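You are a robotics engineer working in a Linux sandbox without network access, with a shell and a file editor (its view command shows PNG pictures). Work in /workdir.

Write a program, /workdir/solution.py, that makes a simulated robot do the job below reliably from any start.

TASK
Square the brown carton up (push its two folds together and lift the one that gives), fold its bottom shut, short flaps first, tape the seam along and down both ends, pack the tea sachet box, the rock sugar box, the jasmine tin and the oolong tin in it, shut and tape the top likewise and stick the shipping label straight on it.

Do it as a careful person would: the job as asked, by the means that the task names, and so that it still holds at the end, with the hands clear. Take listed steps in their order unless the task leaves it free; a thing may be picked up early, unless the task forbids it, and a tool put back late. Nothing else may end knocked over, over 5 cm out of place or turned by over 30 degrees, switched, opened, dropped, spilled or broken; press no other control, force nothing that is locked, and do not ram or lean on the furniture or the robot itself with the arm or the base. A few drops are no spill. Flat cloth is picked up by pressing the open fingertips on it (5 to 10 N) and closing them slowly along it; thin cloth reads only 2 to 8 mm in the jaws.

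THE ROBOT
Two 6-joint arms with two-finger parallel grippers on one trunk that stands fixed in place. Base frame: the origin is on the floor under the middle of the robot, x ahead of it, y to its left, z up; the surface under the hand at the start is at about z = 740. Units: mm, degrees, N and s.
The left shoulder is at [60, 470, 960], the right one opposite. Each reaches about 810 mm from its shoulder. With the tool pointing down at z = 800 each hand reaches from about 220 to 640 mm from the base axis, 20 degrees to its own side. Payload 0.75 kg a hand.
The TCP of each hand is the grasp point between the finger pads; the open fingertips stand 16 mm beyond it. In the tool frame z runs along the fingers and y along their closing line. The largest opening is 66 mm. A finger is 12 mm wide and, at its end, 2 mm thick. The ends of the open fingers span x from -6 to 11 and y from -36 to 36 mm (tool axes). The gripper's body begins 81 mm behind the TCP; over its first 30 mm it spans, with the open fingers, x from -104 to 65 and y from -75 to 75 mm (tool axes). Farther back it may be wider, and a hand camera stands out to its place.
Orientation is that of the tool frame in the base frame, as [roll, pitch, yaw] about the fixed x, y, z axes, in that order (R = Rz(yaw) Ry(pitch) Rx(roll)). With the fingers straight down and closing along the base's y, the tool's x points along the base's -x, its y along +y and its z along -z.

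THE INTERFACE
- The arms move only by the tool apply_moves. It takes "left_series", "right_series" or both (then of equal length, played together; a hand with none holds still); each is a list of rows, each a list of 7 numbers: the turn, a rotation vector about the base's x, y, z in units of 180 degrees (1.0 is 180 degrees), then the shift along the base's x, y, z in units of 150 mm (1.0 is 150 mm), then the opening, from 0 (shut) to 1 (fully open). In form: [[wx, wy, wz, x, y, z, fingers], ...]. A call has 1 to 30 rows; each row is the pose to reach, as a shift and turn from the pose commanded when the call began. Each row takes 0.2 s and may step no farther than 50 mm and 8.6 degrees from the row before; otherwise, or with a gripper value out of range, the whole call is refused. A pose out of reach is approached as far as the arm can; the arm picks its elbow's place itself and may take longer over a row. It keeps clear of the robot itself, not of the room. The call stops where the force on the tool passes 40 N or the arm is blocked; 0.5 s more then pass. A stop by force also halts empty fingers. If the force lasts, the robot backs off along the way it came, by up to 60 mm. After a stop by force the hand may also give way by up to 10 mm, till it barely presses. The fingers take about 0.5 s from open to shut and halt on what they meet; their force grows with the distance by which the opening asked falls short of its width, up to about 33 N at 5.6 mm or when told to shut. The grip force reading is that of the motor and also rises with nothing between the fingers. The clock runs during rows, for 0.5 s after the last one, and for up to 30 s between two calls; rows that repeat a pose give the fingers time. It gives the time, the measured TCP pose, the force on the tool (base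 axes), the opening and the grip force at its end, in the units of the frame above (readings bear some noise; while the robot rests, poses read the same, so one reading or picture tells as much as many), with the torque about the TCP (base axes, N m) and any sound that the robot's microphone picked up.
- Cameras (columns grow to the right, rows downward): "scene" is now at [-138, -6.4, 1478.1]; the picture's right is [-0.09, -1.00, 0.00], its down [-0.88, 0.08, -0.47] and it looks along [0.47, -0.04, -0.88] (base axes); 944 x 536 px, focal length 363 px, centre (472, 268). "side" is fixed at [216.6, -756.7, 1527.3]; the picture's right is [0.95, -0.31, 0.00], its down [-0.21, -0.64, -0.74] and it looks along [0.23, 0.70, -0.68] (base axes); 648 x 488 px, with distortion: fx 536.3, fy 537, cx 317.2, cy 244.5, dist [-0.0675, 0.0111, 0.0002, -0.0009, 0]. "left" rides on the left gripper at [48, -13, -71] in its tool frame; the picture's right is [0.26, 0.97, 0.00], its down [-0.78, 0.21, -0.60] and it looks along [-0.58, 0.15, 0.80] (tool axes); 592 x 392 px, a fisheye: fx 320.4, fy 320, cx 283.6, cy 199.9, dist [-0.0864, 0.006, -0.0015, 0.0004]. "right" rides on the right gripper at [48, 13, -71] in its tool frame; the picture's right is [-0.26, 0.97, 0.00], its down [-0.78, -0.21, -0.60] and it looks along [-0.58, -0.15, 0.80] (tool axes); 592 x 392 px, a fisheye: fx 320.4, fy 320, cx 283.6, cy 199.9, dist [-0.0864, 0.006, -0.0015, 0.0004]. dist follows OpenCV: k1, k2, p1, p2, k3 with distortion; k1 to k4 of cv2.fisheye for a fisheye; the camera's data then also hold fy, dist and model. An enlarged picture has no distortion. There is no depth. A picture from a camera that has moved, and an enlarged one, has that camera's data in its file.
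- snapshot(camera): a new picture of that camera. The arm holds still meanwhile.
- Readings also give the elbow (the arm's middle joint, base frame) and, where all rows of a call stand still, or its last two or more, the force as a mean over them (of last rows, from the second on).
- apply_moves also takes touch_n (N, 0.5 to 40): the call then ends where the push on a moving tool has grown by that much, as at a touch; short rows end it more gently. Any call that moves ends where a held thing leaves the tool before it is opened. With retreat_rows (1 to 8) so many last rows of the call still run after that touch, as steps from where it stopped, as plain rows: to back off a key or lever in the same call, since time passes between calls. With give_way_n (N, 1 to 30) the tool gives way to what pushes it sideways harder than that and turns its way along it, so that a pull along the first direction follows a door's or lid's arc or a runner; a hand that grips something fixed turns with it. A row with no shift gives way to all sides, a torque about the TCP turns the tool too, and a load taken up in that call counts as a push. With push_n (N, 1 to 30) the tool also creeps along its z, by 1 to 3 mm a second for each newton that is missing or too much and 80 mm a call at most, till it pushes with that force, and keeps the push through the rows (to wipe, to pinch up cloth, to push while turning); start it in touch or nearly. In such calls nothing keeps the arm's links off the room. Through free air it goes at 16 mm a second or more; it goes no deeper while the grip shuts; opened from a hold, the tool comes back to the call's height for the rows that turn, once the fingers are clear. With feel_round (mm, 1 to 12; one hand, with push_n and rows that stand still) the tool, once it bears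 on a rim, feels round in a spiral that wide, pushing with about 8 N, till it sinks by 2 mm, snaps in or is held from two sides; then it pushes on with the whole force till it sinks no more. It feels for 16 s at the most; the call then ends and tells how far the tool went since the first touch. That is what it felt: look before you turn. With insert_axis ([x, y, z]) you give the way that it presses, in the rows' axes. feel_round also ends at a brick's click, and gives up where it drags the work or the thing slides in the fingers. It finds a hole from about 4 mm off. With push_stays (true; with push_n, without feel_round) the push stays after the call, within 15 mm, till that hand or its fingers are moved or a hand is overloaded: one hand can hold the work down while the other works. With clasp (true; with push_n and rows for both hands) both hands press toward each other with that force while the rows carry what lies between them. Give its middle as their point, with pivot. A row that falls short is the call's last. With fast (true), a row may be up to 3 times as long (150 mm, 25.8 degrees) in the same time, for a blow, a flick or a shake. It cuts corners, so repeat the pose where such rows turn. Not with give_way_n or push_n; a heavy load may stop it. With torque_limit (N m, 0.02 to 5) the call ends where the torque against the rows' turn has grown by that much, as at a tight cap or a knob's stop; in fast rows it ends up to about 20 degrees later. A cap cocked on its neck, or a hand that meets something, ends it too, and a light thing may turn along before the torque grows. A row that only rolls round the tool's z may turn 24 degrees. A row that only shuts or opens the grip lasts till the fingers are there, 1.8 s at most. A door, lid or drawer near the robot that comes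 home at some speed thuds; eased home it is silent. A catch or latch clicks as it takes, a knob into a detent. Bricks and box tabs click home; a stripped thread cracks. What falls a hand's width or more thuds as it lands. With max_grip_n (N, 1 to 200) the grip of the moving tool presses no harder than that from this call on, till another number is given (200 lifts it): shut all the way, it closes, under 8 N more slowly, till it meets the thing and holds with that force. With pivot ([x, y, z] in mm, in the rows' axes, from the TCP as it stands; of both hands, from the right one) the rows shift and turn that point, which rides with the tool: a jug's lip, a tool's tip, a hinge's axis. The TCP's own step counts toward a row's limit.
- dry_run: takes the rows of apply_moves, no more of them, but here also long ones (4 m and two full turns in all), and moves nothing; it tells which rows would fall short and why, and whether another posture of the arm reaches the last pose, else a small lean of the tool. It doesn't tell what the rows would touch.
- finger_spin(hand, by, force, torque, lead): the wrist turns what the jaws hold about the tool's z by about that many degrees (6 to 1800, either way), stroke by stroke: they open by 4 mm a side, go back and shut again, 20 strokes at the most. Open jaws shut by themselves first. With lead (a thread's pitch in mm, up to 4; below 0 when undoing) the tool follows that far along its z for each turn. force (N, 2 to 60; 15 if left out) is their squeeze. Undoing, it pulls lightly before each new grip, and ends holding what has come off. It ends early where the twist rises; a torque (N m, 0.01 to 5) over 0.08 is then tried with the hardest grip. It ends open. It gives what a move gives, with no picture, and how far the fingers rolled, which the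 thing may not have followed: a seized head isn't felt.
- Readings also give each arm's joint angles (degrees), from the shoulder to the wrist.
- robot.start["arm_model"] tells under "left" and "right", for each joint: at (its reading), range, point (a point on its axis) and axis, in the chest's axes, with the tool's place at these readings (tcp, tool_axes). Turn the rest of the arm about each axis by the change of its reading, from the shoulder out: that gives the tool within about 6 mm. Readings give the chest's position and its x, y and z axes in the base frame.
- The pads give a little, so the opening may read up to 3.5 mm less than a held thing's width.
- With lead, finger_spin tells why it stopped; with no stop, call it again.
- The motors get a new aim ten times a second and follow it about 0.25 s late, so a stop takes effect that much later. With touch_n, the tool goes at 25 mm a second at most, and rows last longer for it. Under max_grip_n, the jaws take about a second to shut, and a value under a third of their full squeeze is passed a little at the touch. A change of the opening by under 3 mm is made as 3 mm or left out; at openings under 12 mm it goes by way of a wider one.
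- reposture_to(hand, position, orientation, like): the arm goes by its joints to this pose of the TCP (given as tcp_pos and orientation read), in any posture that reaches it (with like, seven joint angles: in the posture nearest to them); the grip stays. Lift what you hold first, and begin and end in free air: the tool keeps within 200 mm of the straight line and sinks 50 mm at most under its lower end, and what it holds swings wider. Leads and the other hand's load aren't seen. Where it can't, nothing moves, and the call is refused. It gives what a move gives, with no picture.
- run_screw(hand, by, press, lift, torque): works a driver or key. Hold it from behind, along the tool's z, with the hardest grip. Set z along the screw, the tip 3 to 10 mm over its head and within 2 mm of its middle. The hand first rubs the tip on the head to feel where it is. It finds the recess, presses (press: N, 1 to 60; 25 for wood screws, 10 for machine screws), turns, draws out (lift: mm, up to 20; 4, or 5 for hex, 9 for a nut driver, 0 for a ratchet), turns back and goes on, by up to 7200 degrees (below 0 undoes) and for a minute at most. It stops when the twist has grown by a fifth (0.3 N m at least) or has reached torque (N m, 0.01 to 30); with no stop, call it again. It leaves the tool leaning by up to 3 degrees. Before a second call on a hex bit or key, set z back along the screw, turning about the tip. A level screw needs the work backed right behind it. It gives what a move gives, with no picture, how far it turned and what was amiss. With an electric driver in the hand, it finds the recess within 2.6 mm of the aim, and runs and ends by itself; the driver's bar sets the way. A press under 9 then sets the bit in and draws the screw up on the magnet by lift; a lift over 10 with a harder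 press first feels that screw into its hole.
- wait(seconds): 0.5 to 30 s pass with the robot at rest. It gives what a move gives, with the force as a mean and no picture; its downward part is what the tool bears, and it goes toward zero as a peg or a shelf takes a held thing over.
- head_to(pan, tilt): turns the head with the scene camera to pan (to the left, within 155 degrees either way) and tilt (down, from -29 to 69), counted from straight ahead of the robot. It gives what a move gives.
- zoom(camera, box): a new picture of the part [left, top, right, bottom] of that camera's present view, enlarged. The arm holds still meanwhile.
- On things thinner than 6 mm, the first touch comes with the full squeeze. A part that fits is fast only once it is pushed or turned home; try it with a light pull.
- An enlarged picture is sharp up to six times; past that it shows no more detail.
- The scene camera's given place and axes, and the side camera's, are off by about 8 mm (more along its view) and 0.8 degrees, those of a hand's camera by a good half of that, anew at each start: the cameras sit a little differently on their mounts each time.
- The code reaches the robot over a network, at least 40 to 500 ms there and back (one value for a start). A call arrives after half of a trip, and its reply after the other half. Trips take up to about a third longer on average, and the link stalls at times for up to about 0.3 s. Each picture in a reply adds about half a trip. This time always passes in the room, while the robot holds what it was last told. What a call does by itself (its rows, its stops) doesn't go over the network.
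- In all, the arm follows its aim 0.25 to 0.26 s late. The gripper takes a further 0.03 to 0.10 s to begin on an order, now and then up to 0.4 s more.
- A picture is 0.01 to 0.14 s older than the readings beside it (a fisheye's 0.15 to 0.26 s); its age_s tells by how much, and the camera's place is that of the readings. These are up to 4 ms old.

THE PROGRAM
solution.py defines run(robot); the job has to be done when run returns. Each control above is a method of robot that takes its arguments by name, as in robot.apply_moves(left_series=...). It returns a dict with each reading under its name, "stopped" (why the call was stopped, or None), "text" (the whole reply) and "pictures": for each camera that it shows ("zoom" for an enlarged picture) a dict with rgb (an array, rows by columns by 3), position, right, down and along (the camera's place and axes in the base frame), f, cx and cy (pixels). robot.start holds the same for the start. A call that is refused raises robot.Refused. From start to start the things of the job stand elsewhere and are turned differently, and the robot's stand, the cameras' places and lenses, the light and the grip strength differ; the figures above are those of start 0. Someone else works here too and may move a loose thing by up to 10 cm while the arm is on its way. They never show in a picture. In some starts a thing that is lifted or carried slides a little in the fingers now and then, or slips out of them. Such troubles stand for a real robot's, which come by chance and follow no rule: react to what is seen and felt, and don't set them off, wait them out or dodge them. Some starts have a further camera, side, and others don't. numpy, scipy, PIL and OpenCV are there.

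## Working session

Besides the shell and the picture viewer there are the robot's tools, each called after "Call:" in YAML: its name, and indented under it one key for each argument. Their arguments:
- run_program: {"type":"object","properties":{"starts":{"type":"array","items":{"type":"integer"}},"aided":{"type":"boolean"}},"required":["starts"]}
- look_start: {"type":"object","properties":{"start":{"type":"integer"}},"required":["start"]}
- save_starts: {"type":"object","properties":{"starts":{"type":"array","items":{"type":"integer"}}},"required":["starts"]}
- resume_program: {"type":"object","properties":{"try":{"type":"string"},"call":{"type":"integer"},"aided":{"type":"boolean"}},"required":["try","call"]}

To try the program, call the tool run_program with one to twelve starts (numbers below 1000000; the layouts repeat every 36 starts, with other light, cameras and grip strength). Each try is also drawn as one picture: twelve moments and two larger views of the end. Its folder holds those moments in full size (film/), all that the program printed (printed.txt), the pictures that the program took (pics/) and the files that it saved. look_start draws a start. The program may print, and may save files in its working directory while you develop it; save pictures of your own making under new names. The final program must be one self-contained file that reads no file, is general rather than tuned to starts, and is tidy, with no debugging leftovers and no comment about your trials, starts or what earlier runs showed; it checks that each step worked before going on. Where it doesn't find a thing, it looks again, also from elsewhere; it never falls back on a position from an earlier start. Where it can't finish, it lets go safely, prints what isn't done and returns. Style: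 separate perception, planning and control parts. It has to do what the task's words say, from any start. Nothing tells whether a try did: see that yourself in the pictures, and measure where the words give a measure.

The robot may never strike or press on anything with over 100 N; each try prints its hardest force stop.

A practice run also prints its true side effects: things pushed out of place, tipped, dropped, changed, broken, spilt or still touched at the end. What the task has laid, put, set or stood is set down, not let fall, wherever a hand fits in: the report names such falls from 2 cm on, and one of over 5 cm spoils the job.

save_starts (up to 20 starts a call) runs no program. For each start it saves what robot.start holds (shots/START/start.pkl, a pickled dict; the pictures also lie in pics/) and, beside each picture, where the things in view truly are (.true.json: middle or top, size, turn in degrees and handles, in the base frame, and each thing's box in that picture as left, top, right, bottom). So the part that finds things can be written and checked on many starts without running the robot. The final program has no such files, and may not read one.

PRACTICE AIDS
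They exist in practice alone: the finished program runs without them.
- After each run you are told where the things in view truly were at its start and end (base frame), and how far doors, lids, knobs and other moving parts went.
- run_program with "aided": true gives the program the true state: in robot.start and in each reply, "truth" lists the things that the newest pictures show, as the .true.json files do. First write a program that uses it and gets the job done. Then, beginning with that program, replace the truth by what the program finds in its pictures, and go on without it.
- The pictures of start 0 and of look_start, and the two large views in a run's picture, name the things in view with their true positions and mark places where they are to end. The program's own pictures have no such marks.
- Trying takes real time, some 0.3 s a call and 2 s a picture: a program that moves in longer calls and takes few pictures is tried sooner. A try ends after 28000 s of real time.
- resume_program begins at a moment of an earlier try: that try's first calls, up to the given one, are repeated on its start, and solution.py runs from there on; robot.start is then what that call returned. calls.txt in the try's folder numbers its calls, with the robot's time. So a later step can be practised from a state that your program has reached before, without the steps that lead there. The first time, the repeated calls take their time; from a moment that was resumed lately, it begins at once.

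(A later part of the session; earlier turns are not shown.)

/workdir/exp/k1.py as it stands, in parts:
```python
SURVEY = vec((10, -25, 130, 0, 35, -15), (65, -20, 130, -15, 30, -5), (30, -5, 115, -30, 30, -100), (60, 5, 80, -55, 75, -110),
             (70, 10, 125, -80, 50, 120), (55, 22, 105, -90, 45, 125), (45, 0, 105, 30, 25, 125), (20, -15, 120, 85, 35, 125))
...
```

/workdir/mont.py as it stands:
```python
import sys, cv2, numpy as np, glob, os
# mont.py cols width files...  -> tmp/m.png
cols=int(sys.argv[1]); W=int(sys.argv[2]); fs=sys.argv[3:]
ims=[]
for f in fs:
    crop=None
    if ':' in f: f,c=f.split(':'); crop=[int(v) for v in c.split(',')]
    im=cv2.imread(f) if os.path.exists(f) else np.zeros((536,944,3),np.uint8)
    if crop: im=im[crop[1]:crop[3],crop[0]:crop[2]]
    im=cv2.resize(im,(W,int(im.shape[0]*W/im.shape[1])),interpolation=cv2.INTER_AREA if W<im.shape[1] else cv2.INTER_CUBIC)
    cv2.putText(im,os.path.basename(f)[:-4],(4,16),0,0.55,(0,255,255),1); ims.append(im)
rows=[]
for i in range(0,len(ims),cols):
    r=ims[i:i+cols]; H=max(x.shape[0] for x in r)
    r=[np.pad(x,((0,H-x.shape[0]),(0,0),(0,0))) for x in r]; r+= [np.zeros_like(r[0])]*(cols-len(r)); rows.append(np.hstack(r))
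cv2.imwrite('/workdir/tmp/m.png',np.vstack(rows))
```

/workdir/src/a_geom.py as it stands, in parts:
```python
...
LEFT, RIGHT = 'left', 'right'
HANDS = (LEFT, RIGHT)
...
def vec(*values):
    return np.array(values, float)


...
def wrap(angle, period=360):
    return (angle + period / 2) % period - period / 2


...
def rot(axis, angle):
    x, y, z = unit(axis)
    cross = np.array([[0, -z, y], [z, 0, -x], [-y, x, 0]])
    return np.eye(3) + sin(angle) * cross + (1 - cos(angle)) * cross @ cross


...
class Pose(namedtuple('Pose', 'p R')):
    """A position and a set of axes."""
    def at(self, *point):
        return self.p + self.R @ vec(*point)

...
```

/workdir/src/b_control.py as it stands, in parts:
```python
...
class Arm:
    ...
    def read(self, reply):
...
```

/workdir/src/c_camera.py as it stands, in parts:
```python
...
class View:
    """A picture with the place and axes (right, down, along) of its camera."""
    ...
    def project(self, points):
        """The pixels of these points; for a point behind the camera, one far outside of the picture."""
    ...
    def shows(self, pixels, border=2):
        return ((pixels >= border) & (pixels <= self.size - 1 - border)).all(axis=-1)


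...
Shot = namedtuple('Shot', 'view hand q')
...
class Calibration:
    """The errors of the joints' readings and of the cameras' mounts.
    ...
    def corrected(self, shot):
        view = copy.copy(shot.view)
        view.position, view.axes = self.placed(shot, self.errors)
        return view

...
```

Call:
run_program:
  starts: [2,6,16,18,20,30,35,7,11,27]
  aided: true

```text
start 2: the program ran to its end; ended at 183 s after 76 calls; force stops 0; side effects: none; picture: runs/078_start2/film.png
truly, at the start (base frame, mm): brown carton middle [279.0, -59.0, 742.0], turned -69.0 degrees; tea sachet box middle [480.0, 49.0, 761.0], turned -122.0 degrees; brown carton inside top [237.0, -75.0, 818.0], turned -69.0 degrees; rock sugar box middle [542.0, -88.0, 758.0], turned 2.0 degrees; jasmine tin middle [501.0, 194.0, 761.0], turned 99.0 degrees; oolong tin middle [365.0, 197.0, 761.0], turned 12.0 degrees; shipping label middle [482.0, -483.0, 815.0], turned -97.0 degrees; brown carton back wall middle [333.0, -199.0, 751.0], turned to 178.0 degrees (shut 90.0, open 0.0); brown carton back top flap middle [416.0, -167.0, 751.0], turned to 0.0 degrees (shut 90.0, open 0.0); brown carton back bottom flap middle [250.0, -231.0, 751.0], turned to 0.0 degrees (shut 90.0, open 0.0); brown carton front top flap middle [362.0, -27.0, 742.0], turned to 0.0 degrees (shut 90.0, open 0.0); brown carton left wall middle [267.0, -26.0, 748.0], turned to 2.0 degrees (shut 90.0, open 0.0); brown carton left top flap middle [346.0, 4.0, 748.0], turned to 0.0 degrees (shut 90.0, open 0.0); brown carton front bottom flap middle [196.0, -91.0, 742.0], turned to 0.0 degrees (shut 90.0, open 0.0); brown carton left bottom flap middle [187.0, -56.0, 748.0],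 turned to 0.0 degrees (shut 90.0, open 0.0); label feeder middle [508.0, -487.0, 777.0], turned -97.0 degrees
truly, at the end (base frame, mm): brown carton middle [279.0, -59.0, 742.0], turned -69.0 degrees; tea sachet box middle [480.0, 49.0, 761.0], turned -122.0 degrees; brown carton inside top [237.0, -75.0, 818.0], turned -69.0 degrees; rock sugar box middle [542.0, -88.0, 758.0], turned 2.0 degrees; jasmine tin middle [501.0, 194.0, 761.0], turned 99.0 degrees; oolong tin middle [365.0, 197.0, 761.0], turned 12.0 degrees; shipping label middle [482.0, -483.0, 815.0], turned -97.0 degrees; label feeder middle [508.0, -487.0, 777.0], turned -97.0 degrees; red tape gun middle [343.0, -683.0, 769.0], turned 2.0 degrees; brown carton right bottom flap middle [266.0, -262.0, 744.0], turned to -0.0 degrees (shut 90.0, open 0.0); brown carton back bottom flap middle [250.0, -231.0, 751.0], turned to 0.0 degrees (shut 90.0, open 0.0); brown carton right wall middle [345.0, -232.0, 744.0], turned to 2.0 degrees (shut 90.0, open 0.0); brown carton back wall middle [333.0, -199.0, 751.0], turned to 178.0 degrees (shut 90.0, open 0.0)
truly, parts that move: brown carton back wall turns from 90 (shut) to 0 (open) degrees: 178 at the start, 178 to 178 on the way, 178 at the end; brown carton back top flap turns from 90 (shut) to 0 (open) degrees: 0 at the start, 0 to 0 on the way, 0 at the end; brown carton back bottom flap turns from 90 (shut) to 0 (open) degrees: 0 at the start, 0 to 0 on the way, 0 at the end; brown carton front top flap turns from 90 (shut) to 0 (open) degrees: 0 at the start, 0 to 0 on the way, 0 at the end; brown carton left wall turns from 90 (shut) to 0 (open) degrees: 2 at the start, 2 to 2 on the way, 2 at the end; brown carton left top flap turns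 from 90 (shut) to 0 (open) degrees: 0 at the start, 0 to 0 on the way, 0 at the end; brown carton front bottom flap turns from 90 (shut) to 0 (open) degrees: 0 at the start, 0 to 0 on the way, 0 at the end; brown carton left bottom flap turns from 90 (shut) to 0 (open) degrees: 0 at the start, 0 to 0 on the way, 0 at the end

start 6: the program ran to its end; ended at 206 s after 77 calls; force stops 0; side effects: none; picture: runs/078_start6/film.png
truly, at the start (base frame, mm): brown carton middle [348.0, -47.0, 742.0], turned 16.0 degrees; tea sachet box middle [321.0, 210.0, 761.0], turned 5.0 degrees; brown carton inside top [360.0, -90.0, 818.0], turned 16.0 degrees; rock sugar box middle [332.0, 321.0, 758.0], turned 31.0 degrees; jasmine tin middle [370.0, 457.0, 761.0], turned 113.0 degrees; oolong tin middle [467.0, 441.0, 761.0], turned -136.0 degrees; shipping label middle [568.0, -291.0, 815.0], turned -86.0 degrees; brown carton left wall middle [314.0, -57.0, 748.0], turned to 2.0 degrees (shut 90.0, open 0.0); brown carton left top flap middle [291.0, 25.0, 748.0], turned to 0.0 degrees (shut 90.0, open 0.0); brown carton front top flap middle [324.0, 38.0, 742.0], turned to 0.0 degrees (shut 90.0, open 0.0); brown carton left bottom flap middle [337.0, -138.0, 748.0], turned to 0.0 degrees (shut 90.0, open 0.0); brown carton front bottom flap middle [372.0, -133.0, 742.0], turned to 0.0 degrees (shut 90.0, open 0.0); brown carton back wall middle [492.0, -6.0, 751.0], turned to 178.0 degrees (shut 90.0, open 0.0); brown carton back top flap middle [468.0, 79.0, 751.0], turned to 0.0 degrees (shut 90.0, open 0.0); brown carton back bottom flap middle [517.0, -92.0, 751.0], turned to 0.0 degrees (shut 90.0, open 0.0)
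truly, at the end (base frame, mm): brown carton middle [348.0, -47.0, 742.0], turned 16.0 degrees; tea sachet box middle [321.0, 210.0, 761.0], turned 5.0 degrees; brown carton inside top [360.0, -90.0, 818.0], turned 16.0 degrees; rock sugar box middle [332.0, 321.0, 758.0], turned 31.0 degrees; jasmine tin middle [370.0, 457.0, 761.0], turned 113.0 degrees; oolong tin middle [467.0, 441.0, 761.0], turned -136.0 degrees; shipping label middle [568.0, -291.0, 815.0], turned -86.0 degrees; red tape gun middle [523.0, -473.0, 769.0], turned -11.0 degrees
truly, parts that move: brown carton left wall turns from 90 (shut) to 0 (open) degrees: 2 at the start, 2 to 2 on the way, 2 at the end; brown carton left top flap turns from 90 (shut) to 0 (open) degrees: 0 at the start, 0 to 0 on the way, 0 at the end; brown carton front top flap turns from 90 (shut) to 0 (open) degrees: 0 at the start, 0 to 0 on the way, 0 at the end; brown carton left bottom flap turns from 90 (shut) to 0 (open) degrees: 0 at the start, 0 to 0 on the way, 0 at the end; brown carton front bottom flap turns from 90 (shut) to 0 (open) degrees: 0 at the start, 0 to 0 on the way, 0 at the end; brown carton back wall turns from 90 (shut) to 0 (open) degrees: 178 at the start, 178 to 178 on the way, 178 at the end; brown carton back top flap turns from 90 (shut) to 0 (open) degrees: 0 at the start, 0 to 0 on the way, 0 at the end; brown carton back bottom flap turns from 90 (shut) to 0 (open) degrees: 0 at the start, 0 to 0 on the way, 0 at the end

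start 16: the program ran to its end; ended at 181 s after 75 calls; force stops 0; side effects: none; picture: runs/078_start16/film.png
truly, at the start (base frame, mm): brown carton middle [360.0, 23.0, 742.0], turned -73.0 degrees; tea sachet box middle [547.0, 124.0, 761.0], turned -87.0 degrees; brown carton inside top [317.0, 10.0, 818.0], turned -73.0 degrees; rock sugar box middle [593.0, 308.0, 758.0], turned -31.0 degrees; jasmine tin middle [587.0, 11.0, 761.0], turned -100.0 degrees; oolong tin middle [374.0, 285.0, 761.0], turned -137.0 degrees; shipping label middle [610.0, -308.0, 815.0], turned -89.0 degrees; brown carton back bottom flap middle [317.0, -146.0, 751.0], turned to 0.0 degrees (shut 90.0, open 0.0); brown carton back wall middle [402.0, -121.0, 751.0], turned to 178.0 degrees (shut 90.0, open 0.0); brown carton front bottom flap middle [275.0, -3.0, 742.0], turned to 0.0 degrees (shut 90.0, open 0.0); brown carton back top flap middle [488.0, -96.0, 751.0], turned to 0.0 degrees (shut 90.0, open 0.0); brown carton left bottom flap middle [268.0, 32.0, 748.0], turned to 0.0 degrees (shut 90.0, open 0.0); brown carton left wall middle [350.0, 56.0, 748.0], turned to 2.0 degrees (shut 90.0, open 0.0); brown carton front top flap middle [445.0, 48.0, 742.0], turned to 0.0 degrees (shut 90.0, open 0.0); brown carton left top flap middle [431.0, 80.0, 748.0], turned to 0.0 degrees (shut 90.0, open 0.0); label feeder middle [636.0, -307.0, 777.0], turned -89.0 degrees
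truly, at the end (base frame, mm): brown carton middle [360.0, 23.0, 742.0], turned -73.0 degrees; tea sachet box middle [547.0, 124.0, 761.0], turned -87.0 degrees; brown carton inside top [317.0, 10.0, 818.0], turned -73.0 degrees; rock sugar box middle [593.0, 308.0, 758.0], turned -31.0 degrees; jasmine tin middle [587.0, 11.0, 761.0], turned -100.0 degrees; oolong tin middle [374.0, 285.0, 761.0], turned -137.0 degrees; shipping label middle [610.0, -308.0, 815.0], turned -89.0 degrees; red tape gun middle [440.0, -520.0, 769.0], turned 16.0 degrees; brown carton right bottom flap middle [331.0, -179.0, 744.0], turned to -0.0 degrees (shut 90.0, open 0.0)
truly, parts that move: brown carton back bottom flap turns from 90 (shut) to 0 (open) degrees: 0 at the start, 0 to 0 on the way, 0 at the end; brown carton back wall turns from 90 (shut) to 0 (open) degrees: 178 at the start, 178 to 178 on the way, 178 at the end; brown carton front bottom flap turns from 90 (shut) to 0 (open) degrees: 0 at the start, 0 to 0 on the way, 0 at the end; brown carton back top flap turns from 90 (shut) to 0 (open) degrees: 0 at the start, 0 to 0 on the way, 0 at the end; brown carton left bottom flap turns from 90 (shut) to 0 (open) degrees: 0 at the start, 0 to 0 on the way, 0 at the end; brown carton left wall turns from 90 (shut) to 0 (open) degrees: 2 at the start, 2 to 2 on the way, 2 at the end; brown carton front top flap turns from 90 (shut) to 0 (open) degrees: 0 at the start, 0 to 0 on the way, 0 at the end; brown carton left top flap turns from 90 (shut) to 0 (open) degrees: 0 at the start, 0 to 0 on the way, 0 at the end

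start 18: the program ran to its end; ended at 191 s after 77 calls; force stops 0; side effects: none; picture: runs/078_start18/film.png
truly, at the start (base frame, mm): brown carton middle [460.0, -33.0, 742.0], turned -120.0 degrees; tea sachet box middle [436.0, 222.0, 761.0], turned -99.0 degrees; brown carton inside top [421.0, -11.0, 818.0], turned -120.0 degrees; rock sugar box middle [314.0, 183.0, 758.0], turned -89.0 degrees; jasmine tin middle [307.0, 294.0, 761.0], turned -13.0 degrees; oolong tin middle [344.0, 393.0, 761.0], turned 145.0 degrees; shipping label middle [512.0, -322.0, 815.0], turned -77.0 degrees; brown carton back bottom flap middle [309.0, -120.0, 751.0], turned to 0.0 degrees (shut 90.0, open 0.0); brown carton back wall middle [386.0, -164.0, 751.0], turned to 178.0 degrees (shut 90.0, open 0.0); brown carton left bottom flap middle [404.0, 39.0, 748.0], turned to 0.0 degrees (shut 90.0, open 0.0); brown carton front bottom flap middle [383.0, 11.0, 742.0], turned to 0.0 degrees (shut 90.0, open 0.0); brown carton back top flap middle [463.0, -208.0, 751.0], turned to 0.0 degrees (shut 90.0, open 0.0); brown carton left wall middle [477.0, -3.0, 748.0], turned to 2.0 degrees (shut 90.0, open 0.0); brown carton front top flap middle [537.0, -78.0, 742.0], turned to 0.0 degrees (shut 90.0, open 0.0); brown carton left top flap middle [551.0, -45.0, 748.0], turned to 0.0 degrees (shut 90.0, open 0.0); label feeder middle [537.0, -316.0, 777.0], turned -77.0 degrees
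truly, at the end (base frame, mm): tea sachet box middle [436.0, 222.0, 761.0], turned -99.0 degrees; brown carton inside top [421.0, -11.0, 818.0], turned -120.0 degrees; rock sugar box middle [314.0, 183.0, 758.0], turned -89.0 degrees; jasmine tin middle [307.0, 294.0, 761.0], turned -13.0 degrees; oolong tin middle [344.0, 393.0, 761.0], turned 145.0 degrees; shipping label middle [512.0, -322.0, 815.0], turned -77.0 degrees; red tape gun middle [496.0, -524.0, 769.0], turned 7.0 degrees; label feeder middle [537.0, -316.0, 777.0], turned -77.0 degrees; brown carton right top flap middle [442.0, -236.0, 744.0], turned to -0.0 degrees (shut 90.0, open 0.0); brown carton right wall middle [368.0, -194.0, 744.0], turned to 2.0 degrees (shut 90.0, open 0.0); brown carton back top flap middle [463.0, -208.0, 751.0], turned to 0.0 degrees (shut 90.0, open 0.0)
truly, parts that move: brown carton back bottom flap turns from 90 (shut) to 0 (open) degrees: 0 at the start, 0 to 0 on the way, 0 at the end; brown carton back wall turns from 90 (shut) to 0 (open) degrees: 178 at the start, 178 to 178 on the way, 178 at the end; brown carton left bottom flap turns from 90 (shut) to 0 (open) degrees: 0 at the start, 0 to 0 on the way, 0 at the end; brown carton front bottom flap turns from 90 (shut) to 0 (open) degrees: 0 at the start, 0 to 0 on the way, 0 at the end; brown carton back top flap turns from 90 (shut) to 0 (open) degrees: 0 at the start, 0 to 0 on the way, 0 at the end; brown carton left wall turns from 90 (shut) to 0 (open) degrees: 2 at the start, 2 to 2 on the way, 2 at the end; brown carton front top flap turns from 90 (shut) to 0 (open) degrees: 0 at the start, 0 to 0 on the way, 0 at the end; brown carton left top flap turns from 90 (shut) to 0 (open) degrees: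 0 at the start, 0 to 0 on the way, 0 at the end

start 20: the program ran to its end; ended at 180 s after 76 calls; force stops 0; side effects: none; picture: runs/078_start20/film.png
truly, at the start (base frame, mm): brown carton middle [302.0, -28.0, 742.0], turned -74.0 degrees; tea sachet box middle [465.0, 134.0, 761.0], turned -54.0 degrees; brown carton inside top [259.0, -41.0, 818.0], turned -74.0 degrees; rock sugar box middle [545.0, 352.0, 758.0], turned -154.0 degrees; jasmine tin middle [339.0, 161.0, 761.0], turned -119.0 degrees; oolong tin middle [312.0, 315.0, 761.0], turned 103.0 degrees; shipping label middle [539.0, -332.0, 815.0], turned -94.0 degrees; brown carton back wall middle [344.0, -172.0, 751.0], turned to 178.0 degrees (shut 90.0, open 0.0); brown carton left wall middle [292.0, 5.0, 748.0], turned to 2.0 degrees (shut 90.0, open 0.0); brown carton back top flap middle [429.0, -147.0, 751.0], turned to 0.0 degrees (shut 90.0, open 0.0); brown carton front top flap middle [387.0, -4.0, 742.0], turned to 0.0 degrees (shut 90.0, open 0.0); brown carton left top flap middle [374.0, 29.0, 748.0], turned to 0.0 degrees (shut 90.0, open 0.0); brown carton back bottom flap middle [259.0, -197.0, 751.0], turned to 0.0 degrees (shut 90.0, open 0.0); brown carton front bottom flap middle [217.0, -53.0, 742.0], turned to 0.0 degrees (shut 90.0, open 0.0); brown carton left bottom flap middle [211.0, -18.0, 748.0], turned to 0.0 degrees (shut 90.0, open 0.0); label feeder middle [565.0, -334.0, 777.0], turned -94.0 degrees
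truly, at the end (base frame, mm): brown carton middle [302.0, -28.0, 742.0], turned -74.0 degrees; tea sachet box middle [465.0, 134.0, 761.0], turned -54.0 degrees; brown carton inside top [259.0, -41.0, 818.0], turned -74.0 degrees; rock sugar box middle [545.0, 352.0, 758.0], turned -154.0 degrees; jasmine tin middle [339.0, 161.0, 761.0], turned -119.0 degrees; oolong tin middle [312.0, 315.0, 761.0], turned 103.0 degrees; shipping label middle [539.0, -332.0, 815.0], turned -94.0 degrees; red tape gun middle [442.0, -514.0, 769.0], turned 18.0 degrees; brown carton right bottom flap middle [272.0, -230.0, 744.0], turned to -0.0 degrees (shut 90.0, open 0.0); label feeder middle [565.0, -334.0, 777.0], turned -94.0 degrees; brown carton back bottom flap middle [259.0, -197.0, 751.0], turned to 0.0 degrees (shut 90.0, open 0.0); brown carton right wall middle [354.0, -206.0, 744.0], turned to 2.0 degrees (shut 90.0, open 0.0); brown carton back wall middle [344.0, -172.0, 751.0], turned to 178.0 degrees (shut 90.0, open 0.0)
truly, parts that move: brown carton back wall turns from 90 (shut) to 0 (open) degrees: 178 at the start, 178 to 178 on the way, 178 at the end; brown carton left wall turns from 90 (shut) to 0 (open) degrees: 2 at the start, 2 to 2 on the way, 2 at the end; brown carton back top flap turns from 90 (shut) to 0 (open) degrees: 0 at the start, 0 to 0 on the way, 0 at the end; brown carton front top flap turns from 90 (shut) to 0 (open) degrees: 0 at the start, 0 to 0 on the way, 0 at the end; brown carton left top flap turns from 90 (shut) to 0 (open) degrees: 0 at the start, 0 to 0 on the way, 0 at the end; brown carton back bottom flap turns from 90 (shut) to 0 (open) degrees: 0 at the start, 0 to 0 on the way, 0 at the end; brown carton front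 bottom flap turns from 90 (shut) to 0 (open) degrees: 0 at the start, 0 to 0 on the way, 0 at the end; brown carton left bottom flap turns from 90 (shut) to 0 (open) degrees: 0 at the start, 0 to 0 on the way, 0 at the end

start 30: the program ran to its end; ended at 213 s after 77 calls; force stops 0; side effects: none; picture: runs/078_start30/film.png
truly, at the start (base frame, mm): brown carton middle [332.0, -75.0, 742.0], turned -111.0 degrees; tea sachet box middle [244.0, 352.0, 761.0], turned 1.0 degrees; brown carton inside top [291.0, -60.0, 818.0], turned -111.0 degrees; rock sugar box middle [391.0, 357.0, 758.0], turned 131.0 degrees; jasmine tin middle [380.0, 185.0, 761.0], turned -141.0 degrees; oolong tin middle [282.0, 141.0, 761.0], turned 137.0 degrees; shipping label middle [484.0, -384.0, 815.0], turned -73.0 degrees; brown carton left wall middle [345.0, -43.0, 748.0], turned to 2.0 degrees (shut 90.0, open 0.0); brown carton left top flap middle [424.0, -73.0, 748.0], turned to 0.0 degrees (shut 90.0, open 0.0); brown carton front top flap middle [415.0, -107.0, 742.0], turned to 0.0 degrees (shut 90.0, open 0.0); brown carton left bottom flap middle [265.0, -13.0, 748.0], turned to 0.0 degrees (shut 90.0, open 0.0); brown carton front bottom flap middle [249.0, -44.0, 742.0], turned to 0.0 degrees (shut 90.0, open 0.0); brown carton back wall middle [279.0, -216.0, 751.0], turned to 178.0 degrees (shut 90.0, open 0.0); brown carton back top flap middle [363.0, -247.0, 751.0], turned to 0.0 degrees (shut 90.0, open 0.0); brown carton back bottom flap middle [196.0, -184.0, 751.0], turned to 0.0 degrees (shut 90.0, open 0.0); leaflet middle [628.0, -62.0, 873.0], turned -100.0 degrees
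truly, at the end (base frame, mm): brown carton middle [332.0, -75.0, 742.0], turned -111.0 degrees; tea sachet box middle [244.0, 352.0, 761.0], turned 1.0 degrees; brown carton inside top [291.0, -60.0, 818.0], turned -111.0 degrees; rock sugar box middle [391.0, 357.0, 758.0], turned 131.0 degrees; jasmine tin middle [380.0, 185.0, 761.0], turned -141.0 degrees; oolong tin middle [282.0, 141.0, 761.0], turned 137.0 degrees; shipping label middle [484.0, -384.0, 815.0], turned -73.0 degrees; red tape gun middle [474.0, -561.0, 769.0], turned 3.0 degrees; label feeder middle [509.0, -376.0, 777.0], turned -73.0 degrees; brown carton right top flap middle [347.0, -279.0, 744.0], turned to -0.0 degrees (shut 90.0, open 0.0); brown carton back top flap middle [363.0, -247.0, 751.0], turned to 0.0 degrees (shut 90.0, open 0.0); brown carton right wall middle [267.0, -249.0, 744.0], turned to 2.0 degrees (shut 90.0, open 0.0); brown carton back wall middle [279.0, -216.0, 751.0], turned to 178.0 degrees (shut 90.0, open 0.0); brown carton right bottom flap middle [188.0, -219.0, 744.0], turned to -0.0 degrees (shut 90.0, open 0.0); brown carton back bottom flap middle [196.0, -184.0, 751.0], turned to 0.0 degrees (shut 90.0, open 0.0)
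truly, parts that move: brown carton left wall turns from 90 (shut) to 0 (open) degrees: 2 at the start, 2 to 2 on the way, 2 at the end; brown carton left top flap turns from 90 (shut) to 0 (open) degrees: 0 at the start, 0 to 0 on the way, 0 at the end; brown carton front top flap turns from 90 (shut) to 0 (open) degrees: 0 at the start, 0 to 0 on the way, 0 at the end; brown carton left bottom flap turns from 90 (shut) to 0 (open) degrees: 0 at the start, 0 to 0 on the way, 0 at the end; brown carton front bottom flap turns from 90 (shut) to 0 (open) degrees: 0 at the start, 0 to 0 on the way, 0 at the end; brown carton back wall turns from 90 (shut) to 0 (open) degrees: 178 at the start, 178 to 178 on the way, 178 at the end; brown carton back top flap turns from 90 (shut) to 0 (open) degrees: 0 at the start, 0 to 0 on the way, 0 at the end; brown carton back bottom flap turns from 90 (shut) to 0 (open) degrees: 0 at the start, 0 to 0 on the way, 0 at the end

start 35: the program ran to its end; ended at 205 s after 76 calls; force stops 0; side effects: none; picture: runs/078_start35/film.png
truly, at the start (base frame, mm): brown carton middle [336.0, 74.0, 742.0], turned -109.0 degrees; tea sachet box middle [529.0, 123.0, 761.0], turned -59.0 degrees; brown carton inside top [293.0, 88.0, 818.0], turned -109.0 degrees; rock sugar box middle [515.0, 330.0, 758.0], turned -100.0 degrees; jasmine tin middle [296.0, 281.0, 761.0], turned -36.0 degrees; oolong tin middle [374.0, 459.0, 761.0], turned 113.0 degrees; shipping label middle [555.0, -220.0, 815.0], turned -105.0 degrees; brown carton back wall middle [288.0, -68.0, 751.0], turned to 178.0 degrees (shut 90.0, open 0.0); brown carton back bottom flap middle [204.0, -40.0, 751.0], turned to 0.0 degrees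 (shut 90.0, open 0.0); brown carton back top flap middle [372.0, -96.0, 751.0], turned to 0.0 degrees (shut 90.0, open 0.0); brown carton left wall middle [347.0, 107.0, 748.0], turned to 2.0 degrees (shut 90.0, open 0.0); brown carton front bottom flap middle [251.0, 102.0, 742.0], turned to 0.0 degrees (shut 90.0, open 0.0); brown carton front top flap middle [420.0, 46.0, 742.0], turned to 0.0 degrees (shut 90.0, open 0.0); brown carton left bottom flap middle [266.0, 134.0, 748.0], turned to 0.0 degrees (shut 90.0, open 0.0); brown carton left top flap middle [427.0, 80.0, 748.0], turned to 0.0 degrees (shut 90.0, open 0.0); leaflet middle [746.0, 211.0, 873.0], turned -91.0 degrees
truly, at the end (base frame, mm): brown carton middle [336.0, 74.0, 742.0], turned -109.0 degrees; tea sachet box middle [529.0, 123.0, 761.0], turned -59.0 degrees; brown carton inside top [293.0, 88.0, 818.0], turned -109.0 degrees; rock sugar box middle [515.0, 330.0, 758.0], turned -100.0 degrees; jasmine tin middle [296.0, 281.0, 761.0], turned -36.0 degrees; oolong tin middle [374.0, 459.0, 761.0], turned 113.0 degrees; shipping label middle [555.0, -220.0, 815.0], turned -105.0 degrees; red tape gun middle [416.0, -413.0, 769.0], turned -4.0 degrees
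truly, parts that move: brown carton back wall turns from 90 (shut) to 0 (open) degrees: 178 at the start, 178 to 178 on the way, 178 at the end; brown carton back bottom flap turns from 90 (shut) to 0 (open) degrees: 0 at the start, 0 to 0 on the way, 0 at the end; brown carton back top flap turns from 90 (shut) to 0 (open) degrees: 0 at the start, 0 to 0 on the way, 0 at the end; brown carton left wall turns from 90 (shut) to 0 (open) degrees: 2 at the start, 2 to 2 on the way, 2 at the end; brown carton front bottom flap turns from 90 (shut) to 0 (open) degrees: 0 at the start, 0 to 0 on the way, 0 at the end; brown carton front top flap turns from 90 (shut) to 0 (open) degrees: 0 at the start, 0 to 0 on the way, 0 at the end; brown carton left bottom flap turns from 90 (shut) to 0 (open) degrees: 0 at the start, 0 to 0 on the way, 0 at the end; brown carton left top flap turns from 90 (shut) to 0 (open) degrees: 0 at the start, 0 to 0 on the way, 0 at the end

start 7: the program ran to its end; ended at 196 s after 76 calls; force stops 0; side effects: none; picture: runs/078_start7/film.png
truly, at the start (base frame, mm): tea sachet box middle [557.0, 168.0, 761.0], turned 93.0 degrees; brown carton inside top [335.0, -5.0, 818.0], turned -90.0 degrees; rock sugar box middle [588.0, -75.0, 758.0], turned 78.0 degrees; jasmine tin middle [383.0, 215.0, 761.0], turned 167.0 degrees; oolong tin middle [598.0, 291.0, 761.0], turned -2.0 degrees; shipping label middle [535.0, -350.0, 815.0], turned -90.0 degrees; brown carton back wall middle [380.0, -155.0, 751.0], turned to 178.0 degrees (shut 90.0, open 0.0); brown carton back bottom flap middle [291.0, -155.0, 751.0], turned to 0.0 degrees (shut 90.0, open 0.0); brown carton right bottom flap middle [295.0,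 -190.0, 744.0], turned to -0.0 degrees (shut 90.0, open 0.0); brown carton right wall middle [380.0, -190.0, 744.0], turned to 2.0 degrees (shut 90.0, open 0.0); brown carton front bottom flap middle [291.0, -5.0, 742.0], turned to 0.0 degrees (shut 90.0, open 0.0); brown carton left bottom flap middle [295.0, 30.0, 748.0], turned to 0.0 degrees (shut 90.0, open 0.0); brown carton left wall middle [380.0, 30.0, 748.0], turned to 2.0 degrees (shut 90.0, open 0.0); brown carton back top flap middle [469.0, -155.0, 751.0], turned to 0.0 degrees (shut 90.0, open 0.0); brown carton right top flap middle [465.0, -190.0, 744.0], turned to -0.0 degrees (shut 90.0, open 0.0); brown carton front top flap middle [469.0, -5.0, 742.0], turned to 0.0 degrees (shut 90.0, open 0.0)
truly, at the end (base frame, mm): brown carton middle [380.0, -5.0, 742.0], turned -90.0 degrees; tea sachet box middle [557.0, 168.0, 761.0], turned 93.0 degrees; brown carton inside top [335.0, -5.0, 818.0], turned -90.0 degrees; rock sugar box middle [588.0, -75.0, 758.0], turned 78.0 degrees; jasmine tin middle [383.0, 215.0, 761.0], turned 167.0 degrees; oolong tin middle [598.0, 291.0, 761.0], turned -2.0 degrees; shipping label middle [535.0, -350.0, 815.0], turned -90.0 degrees; red tape gun middle [414.0, -491.0, 769.0], turned 10.0 degrees; label feeder middle [561.0, -350.0, 777.0], turned -90.0 degrees; brown carton right bottom flap middle [295.0, -190.0, 744.0], turned to -0.0 degrees (shut 90.0, open 0.0); brown carton right wall middle [380.0, -190.0, 744.0], turned to 2.0 degrees (shut 90.0, open 0.0)
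truly, parts that move: brown carton back wall turns from 90 (shut) to 0 (open) degrees: 178 at the start, 178 to 178 on the way, 178 at the end; brown carton back bottom flap turns from 90 (shut) to 0 (open) degrees: 0 at the start, 0 to 0 on the way, 0 at the end; brown carton right bottom flap turns from 90 (shut) to 0 (open) degrees: -0 at the start, -0 to -0 on the way, -0 at the end; brown carton right wall turns from 90 (shut) to 0 (open) degrees: 2 at the start, 2 to 2 on the way, 2 at the end; brown carton front bottom flap turns from 90 (shut) to 0 (open) degrees: 0 at the start, 0 to 0 on the way, 0 at the end; brown carton left bottom flap turns from 90 (shut) to 0 (open) degrees: 0 at the start, 0 to 0 on the way, 0 at the end; brown carton left wall turns from 90 (shut) to 0 (open) degrees: 2 at the start, 2 to 2 on the way, 2 at the end; brown carton back top flap turns from 90 (shut) to 0 (open) degrees: 0 at the start, 0 to 0 on the way, 0 at the end

start 11: the program ran to its end; ended at 208 s after 76 calls; force stops 0; side effects: none; picture: runs/078_start11/film.png
truly, at the start (base frame, mm): brown carton middle [380.0, 95.0, 742.0], turned -90.0 degrees; tea sachet box middle [389.0, 343.0, 761.0], turned 67.0 degrees; brown carton inside top [335.0, 95.0, 818.0], turned -90.0 degrees; rock sugar box middle [549.0, 137.0, 758.0], turned -98.0 degrees; jasmine tin middle [456.0, 461.0, 761.0], turned -125.0 degrees; oolong tin middle [347.0, 469.0, 761.0], turned 81.0 degrees; shipping label middle [535.0, -250.0, 815.0], turned -90.0 degrees; brown carton back bottom flap middle [291.0, -55.0, 751.0], turned to 0.0 degrees (shut 90.0, open 0.0); brown carton right bottom flap middle [295.0, -90.0, 744.0], turned to -0.0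 degrees (shut 90.0, open 0.0); brown carton back wall middle [380.0, -55.0, 751.0], turned to 178.0 degrees (shut 90.0, open 0.0); brown carton front bottom flap middle [291.0, 95.0, 742.0], turned to 0.0 degrees (shut 90.0, open 0.0); brown carton left bottom flap middle [295.0, 130.0, 748.0], turned to 0.0 degrees (shut 90.0, open 0.0); brown carton right wall middle [380.0, -90.0, 744.0], turned to 2.0 degrees (shut 90.0, open 0.0); brown carton left wall middle [380.0, 130.0, 748.0], turned to 2.0 degrees (shut 90.0, open 0.0); brown carton back top flap middle [469.0, -55.0, 751.0], turned to 0.0 degrees (shut 90.0, open 0.0); brown carton right top flap middle [465.0, -90.0, 744.0], turned to -0.0 degrees (shut 90.0, open 0.0)
truly, at the end (base frame, mm): tea sachet box middle [389.0, 343.0, 761.0], turned 67.0 degrees; brown carton inside top [335.0, 95.0, 818.0], turned -90.0 degrees; rock sugar box middle [549.0, 137.0, 758.0], turned -98.0 degrees; jasmine tin middle [456.0, 461.0, 761.0], turned -125.0 degrees; oolong tin middle [347.0, 469.0, 761.0], turned 81.0 degrees; shipping label middle [535.0, -250.0, 815.0], turned -90.0 degrees; red tape gun middle [414.0, -391.0, 769.0], turned 10.0 degrees
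truly, parts that move: brown carton back bottom flap turns from 90 (shut) to 0 (open) degrees: 0 at the start, 0 to 0 on the way, 0 at the end; brown carton right bottom flap turns from 90 (shut) to 0 (open) degrees: -0 at the start, -0 to -0 on the way, -0 at the end; brown carton back wall turns from 90 (shut) to 0 (open) degrees: 178 at the start, 178 to 178 on the way, 178 at the end; brown carton front bottom flap turns from 90 (shut) to 0 (open) degrees: 0 at the start, 0 to 0 on the way, 0 at the end; brown carton left bottom flap turns from 90 (shut) to 0 (open) degrees: 0 at the start, 0 to 0 on the way, 0 at the end; brown carton right wall turns from 90 (shut) to 0 (open) degrees: 2 at the start, 2 to 2 on the way, 2 at the end; brown carton left wall turns from 90 (shut) to 0 (open) degrees: 2 at the start, 2 to 2 on the way, 2 at the end; brown carton back top flap turns from 90 (shut) to 0 (open) degrees: 0 at the start, 0 to 0 on the way, 0 at the end

start 27: the program ran to its end; ended at 180 s after 76 calls; force stops 0; side effects: none; picture: runs/078_start27/film.png
truly, at the start (base frame, mm): brown carton middle [375.0, 35.0, 742.0], turned -89.0 degrees; tea sachet box middle [420.0, 408.0, 761.0], turned 91.0 degrees; brown carton inside top [330.0, 34.0, 818.0], turned -89.0 degrees; rock sugar box middle [558.0, 378.0, 758.0], turned -176.0 degrees; jasmine tin middle [532.0, 218.0, 761.0], turned -118.0 degrees; oolong tin middle [421.0, 253.0, 761.0], turned -61.0 degrees; shipping label middle [642.0, -268.0, 815.0], turned -106.0 degrees; brown carton front bottom flap middle [286.0, 34.0, 742.0], turned to 0.0 degrees (shut 90.0, open 0.0); brown carton left bottom flap middle [289.0, 69.0, 748.0], turned to 0.0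 degrees (shut 90.0, open 0.0); brown carton back bottom flap middle [288.0, -116.0, 751.0], turned to 0.0 degrees (shut 90.0, open 0.0); brown carton left wall middle [374.0, 70.0, 748.0], turned to 2.0 degrees (shut 90.0, open 0.0); brown carton back wall middle [377.0, -115.0, 751.0], turned to 178.0 degrees (shut 90.0, open 0.0); brown carton front top flap middle [464.0, 36.0, 742.0], turned to 0.0 degrees (shut 90.0, open 0.0); brown carton left top flap middle [459.0, 71.0, 748.0], turned to 0.0 degrees (shut 90.0, open 0.0); brown carton back top flap middle [466.0, -114.0, 751.0], turned to 0.0 degrees (shut 90.0, open 0.0)
truly, at the end (base frame, mm): brown carton middle [375.0, 35.0, 742.0], turned -89.0 degrees; tea sachet box middle [420.0, 408.0, 761.0], turned 91.0 degrees; brown carton inside top [330.0, 34.0, 818.0], turned -89.0 degrees; rock sugar box middle [558.0, 378.0, 758.0], turned -176.0 degrees; jasmine tin middle [532.0, 218.0, 761.0], turned -118.0 degrees; oolong tin middle [421.0, 253.0, 761.0], turned -61.0 degrees; shipping label middle [642.0, -268.0, 815.0], turned -106.0 degrees; red tape gun middle [401.0, -436.0, 769.0], turned 17.0 degrees
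truly, parts that move: brown carton front bottom flap turns from 90 (shut) to 0 (open) degrees: 0 at the start, 0 to 0 on the way, 0 at the end; brown carton left bottom flap turns from 90 (shut) to 0 (open) degrees: 0 at the start, 0 to 0 on the way, 0 at the end; brown carton back bottom flap turns from 90 (shut) to 0 (open) degrees: 0 at the start, 0 to 0 on the way, 0 at the end; brown carton left wall turns from 90 (shut) to 0 (open) degrees: 2 at the start, 2 to 2 on the way, 2 at the end; brown carton back wall turns from 90 (shut) to 0 (open) degrees: 178 at the start, 178 to 178 on the way, 178 at the end; brown carton front top flap turns from 90 (shut) to 0 (open) degrees: 0 at the start, 0 to 0 on the way, 0 at the end; brown carton left top flap turns from 90 (shut) to 0 (open) degrees: 0 at the start, 0 to 0 on the way, 0 at the end; brown carton back top flap turns from 90 (shut) to 0 (open) degrees: 0 at the start, 0 to 0 on the way, 0 at the end
```

```bash
cd /workdir; for d in $(ls -d runs/* | tail -10); do echo $d $(grep -v '^left\|^right' $d/log.txt | cut -c1-260); done
```

```text
runs/078_start11 doubt 0.6824080770650786 8365 [ 0.1 -0.1 -0.2 -0.5 -1.4 -0.9 1.1 -0.2 -0.2 -3.1 -0.9 1.7 -1.2 0.1 -2.3 -0.3 -0. -0. -0.2 0.4 6.6 -0. 0.2 0. 0. -1. 10.4 0.7 -0.3 -0.9]
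runs/078_start16 doubt 0.790726756906595 6878 [ 0. -0.1 -0.2 -0.1 0.4 3.7 -0.2 -0.2 -0.3 0.9 0.5 -0.8 2.6 1.4 -2.8 0.3 -0.1 -0.1 3. 2. -0.8 0.5 -0.3 -0. 6.2 -0.6 -2.9 0.2 0.2 -0.2]
runs/078_start18 doubt 0.9459486227103319 6065 [ 0.9 -0.3 0.2 -1.9 0.5 0.5 -0.8 -0.4 -0.4 2. 3.4 -2.2 -4.4 2.7 4.9 0.3 -0.2 -0. 2.3 3.9 -2.3 -0.4 -0.6 -0. 7. 1.7 2.5 -0.7 -0.1 -0.3]
runs/078_start2 doubt 0.7432949008264003 7882 [-1.9 0. 0.3 5.7 -1. -2.1 -0.3 0.2 0.4 -0. -0.7 -3.6 3.9 -1.6 -6.5 -0.2 0.2 0. -6.7 3. 11.5 0.3 0.5 -0.1 3.3 0.3 7.2 0.2 -0.3 0.2]
runs/078_start20 doubt 0.6760943520603344 8232 [ 0.4 -0. -0. -2. 0.5 -3.2 0.6 0.2 -0.7 -0.7 0.1 -1.2 1.7 1.6 -3.4 -0.2 0.1 0. 3.1 -3.9 0.5 -0.2 0.1 0. -6.7 -3.5 1.1 0.1 -0.2 1.1]
runs/078_start27 doubt 0.7773267074022534 6851 [-0.8 0. 0.4 2.3 -1.2 -1. 0.7 0.4 -0.4 -1.4 -0.4 -1.5 1.2 -1.4 -2.4 -0.1 -0.3 0. 1.3 0.7 4.9 -0.2 -0.6 -0. 8.4 9.3 4.8 -0.4 0.3 0.6]
runs/078_start30 doubt 0.6968158067657085 7245 [ 0.6 0.9 0.2 -1.5 0.5 1.7 1.4 0.9 0.1 -3.4 0.8 -0.4 1.6 -4.3 1.6 -0.2 -0.3 0. 4.7 6.2 -1. 0.1 0.2 -0. -3.3 -3.6 9.1 -0.5 0.1 -0.7]
runs/078_start35 doubt 1.143288693182474 4733 [-0.9 -0.4 0.4 3.6 0.7 2.6 -0.3 -0.3 0.1 -0.1 2.6 1.7 8.5 -0.8 -3.5 -0.2 -0.3 -0.1 -1. 7.7 3.6 0.2 0.1 -0. -8.5 -1.3 1.2 0.1 0.4 0.4]
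runs/078_start6 doubt 0.7882416524905898 6881 [-1. -0.2 0.7 2.6 0.6 0.4 1.1 0.1 0.2 -2.8 0.3 2.3 6.8 3.3 -5.7 -0.1 -0.1 -0.1 -3.6 -0.4 5.1 -0.3 0.4 0. -0.1 1.3 6.8 0.5 -0.4 0. ]
runs/078_start7 doubt 0.7265088973663812 7391 [-1.3 -0.3 -0.2 2. 2.1 0.2 0.6 -0.3 0. -0.3 -1.4 -1.7 -4.8 0.8 4.6 0.2 -0.1 -0. 5.1 1.5 -7.4 -0.1 -0.6 0. 4.2 -4.2 -9.7 -0.4 0.2 0.6]
```

```bash
cd /workdir
python3 mont.py 3 620 runs/078_start2/scene.png runs/078_start30/scene.png runs/078_start18/zr.png runs/078_start2/zc.png runs/078_start30/zl.png runs/078_start35/zr.png
```

```text
(no output)
```

View /workdir/tmp/m.png

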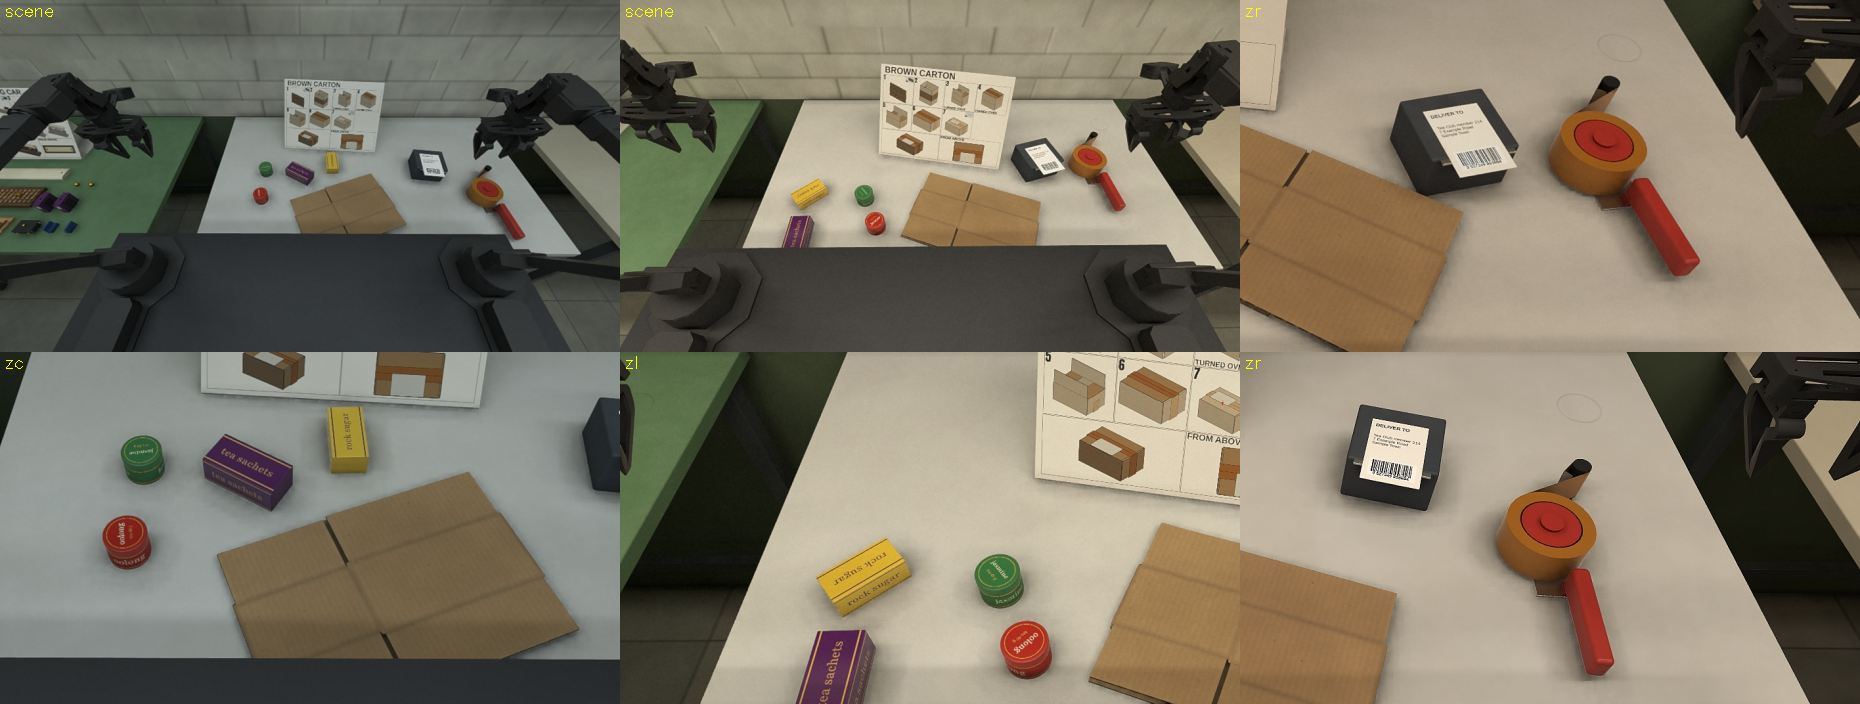

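```bash
cd /workdir && cat > tmp/ds.py <<'EOF'
import pickle, json, time, sys, glob
for f in sorted(glob.glob('/workdir/src/[a-f]_*.py')): exec(compile(open(f).read(), f, 'exec'))
np.set_printoptions(precision=1, suppress=True, linewidth=220)
def iv(v): return '(' + ','.join('%.0f' % x for x in v) + ')'
def load(b):
    p=json.load(open(b+'.json')); p['rgb']=np.ascontiguousarray(cv2.imread(b+'.png')[...,::-1]); return View(p)
NAMES=['scene','zoom','zl','zc','zr']+['%s%02d'%(h,k) for h in HANDS for k in range(8)]
STARTS=[2,6,7,11,16,18,20,27,30,35]
def dataset(s):
    D='/workdir/runs/078_start%d/'%s; e,hq,truth=pickle.load(open(D+'data.pkl','rb')); c=Calibration(); c.errors=e
    shots={n:Shot(load(D+n),*a) for n,a in zip(NAMES,hq)}
    T={}
    for f in glob.glob(f'/workdir/shots/{s}/pics/*.true.json'):
        for t in json.load(open(f))['things']: T.setdefault(t['name'],t)
    T.update(truth)
    return c,shots,T
EOF
cat > tmp/col.py <<'EOF'
exec(open('/workdir/tmp/ds.py').read())
G=vec(*[(x,y,740) for x in range(230,750,12) for y in range(-600,400,12)])
def white(v):
    px=v.project(G); px=px[v.shows(px)].astype(int); c=v.rgb[px[:,1],px[:,0]].astype(float); return np.median(c[c.min(1)>=np.percentile(c.min(1),70)],0)
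out={}
for s in STARTS:
    c,shots,T=dataset(s); V={n:c.corrected(x) for n,x in shots.items()}; W={n:white(v) for n,v in V.items()}
    if s in (2,18,30): print(s,[iv(W[n]) for n in ('scene','zl','zc','zr','left00','left02','left04','left06','right00','right02','right04','right06')])
    for n,v in V.items():
        w=W['scene'] if shots[n].hand is None else np.median([W[k] for k in W if k.startswith(shots[n].hand)],0)
        hsv=cv2.cvtColor((v.rgb/w).astype(np.float32),cv2.COLOR_RGB2HSV)
        items={k[:6]:vec(*t['centre']) for k,t in T.items() if k in ('tea sachet box','rock sugar box','jasmine tin','oolong tin','brown carton')}
        if 'red tape gun' in T:
            t=T['red tape gun']; g=Pose(vec(*t['centre']),rot(Z,t['yaw'])); items['handle']=g.at(-95,-18,0); items['roll']=g.at(-4,10,10)
        items['feeder']=vec(*T['shipping label']['centre'])+rot(Z,T['shipping label']['yaw'])@vec(0,-32,-45); items['label']=vec(*T['shipping label']['centre'])+rot(Z,T['shipping label']['yaw'])@vec(20,15,0)
        items['platf']=vec(120,0,833)
        for k,p in items.items():
            px=v.project(p+np.random.default_rng(0).uniform(-6,6,(60,3)))
            if v.shows(px).all() and n not in ('scene',) and (shots[n].hand is None or px[:,1].max()<200):
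                px=px.astype(int); a=hsv[px[:,1],px[:,0]].copy(); a[:,0]=wrap(a[:,0]-140)+140; out.setdefault(k,[]).append(np.median(a,0)*[1,100,100])
for k,a in out.items(): print(k,len(a),*[iv(np.percentile(np.array(a)[:,i],[2,10,50,90,98])) for i in range(3)])
EOF
OMP_NUM_THREADS=1 python3 tmp/col.py
```

```text
2 ['(149,156,152)', '(150,157,153)', '(149,156,152)', '(150,157,153)', '(153,151,142)', '(170,168,158)', '(164,162,152)', '(161,159,151)', '(164,160,149)', '(167,163,152)', '(153,150,139)', '(156,153,143)']
18 ['(179,165,144)', '(184,170,148)', '(182,168,146)', '(178,164,144)', '(211,191,167)', '(195,177,155)', '(215,196,171)', '(196,178,156)', '(222,203,175)', '(213,195,169)', '(214,195,168)', '(224,205,177)']
30 ['(209,199,176)', '(209,199,176)', '(218,205,179)', '(221,209,182)', '(203,201,177)', '(179,179,159)', '(209,207,182)', '(211,211,189)', '(230,220,194)', '(219,211,189)', '(218,207,183)', '(213,205,184)']
rock s 98 (39,42,44,47,78) (4,52,67,73,74) (20,66,101,113,117)
brown  46 (0,31,32,34,122) (0,40,41,42,53) (0,67,77,80,81)
tea sa 79 (-31,-22,291,296,299) (7,29,44,57,64) (22,35,47,53,58)
jasmin 64 (33,117,127,132,142) (9,29,41,51,52) (22,38,57,64,89)
oolong 52 (0,3,5,6,7) (14,47,69,82,82) (18,57,80,90,94)
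roll 44 (3,26,30,32,36) (8,26,70,77,78) (22,40,78,83,90)
feeder 88 (60,193,214,225,230) (2,3,10,13,16) (18,21,24,107,135)
label 94 (46,194,223,240,255) (1,1,2,6,11) (22,100,126,133,137)
handle 31 (2,2,3,4,54) (12,57,68,71,72) (22,52,64,78,84)
platf 21 (218,222,227,240,247) (4,4,6,7,8) (31,31,35,38,39)
```

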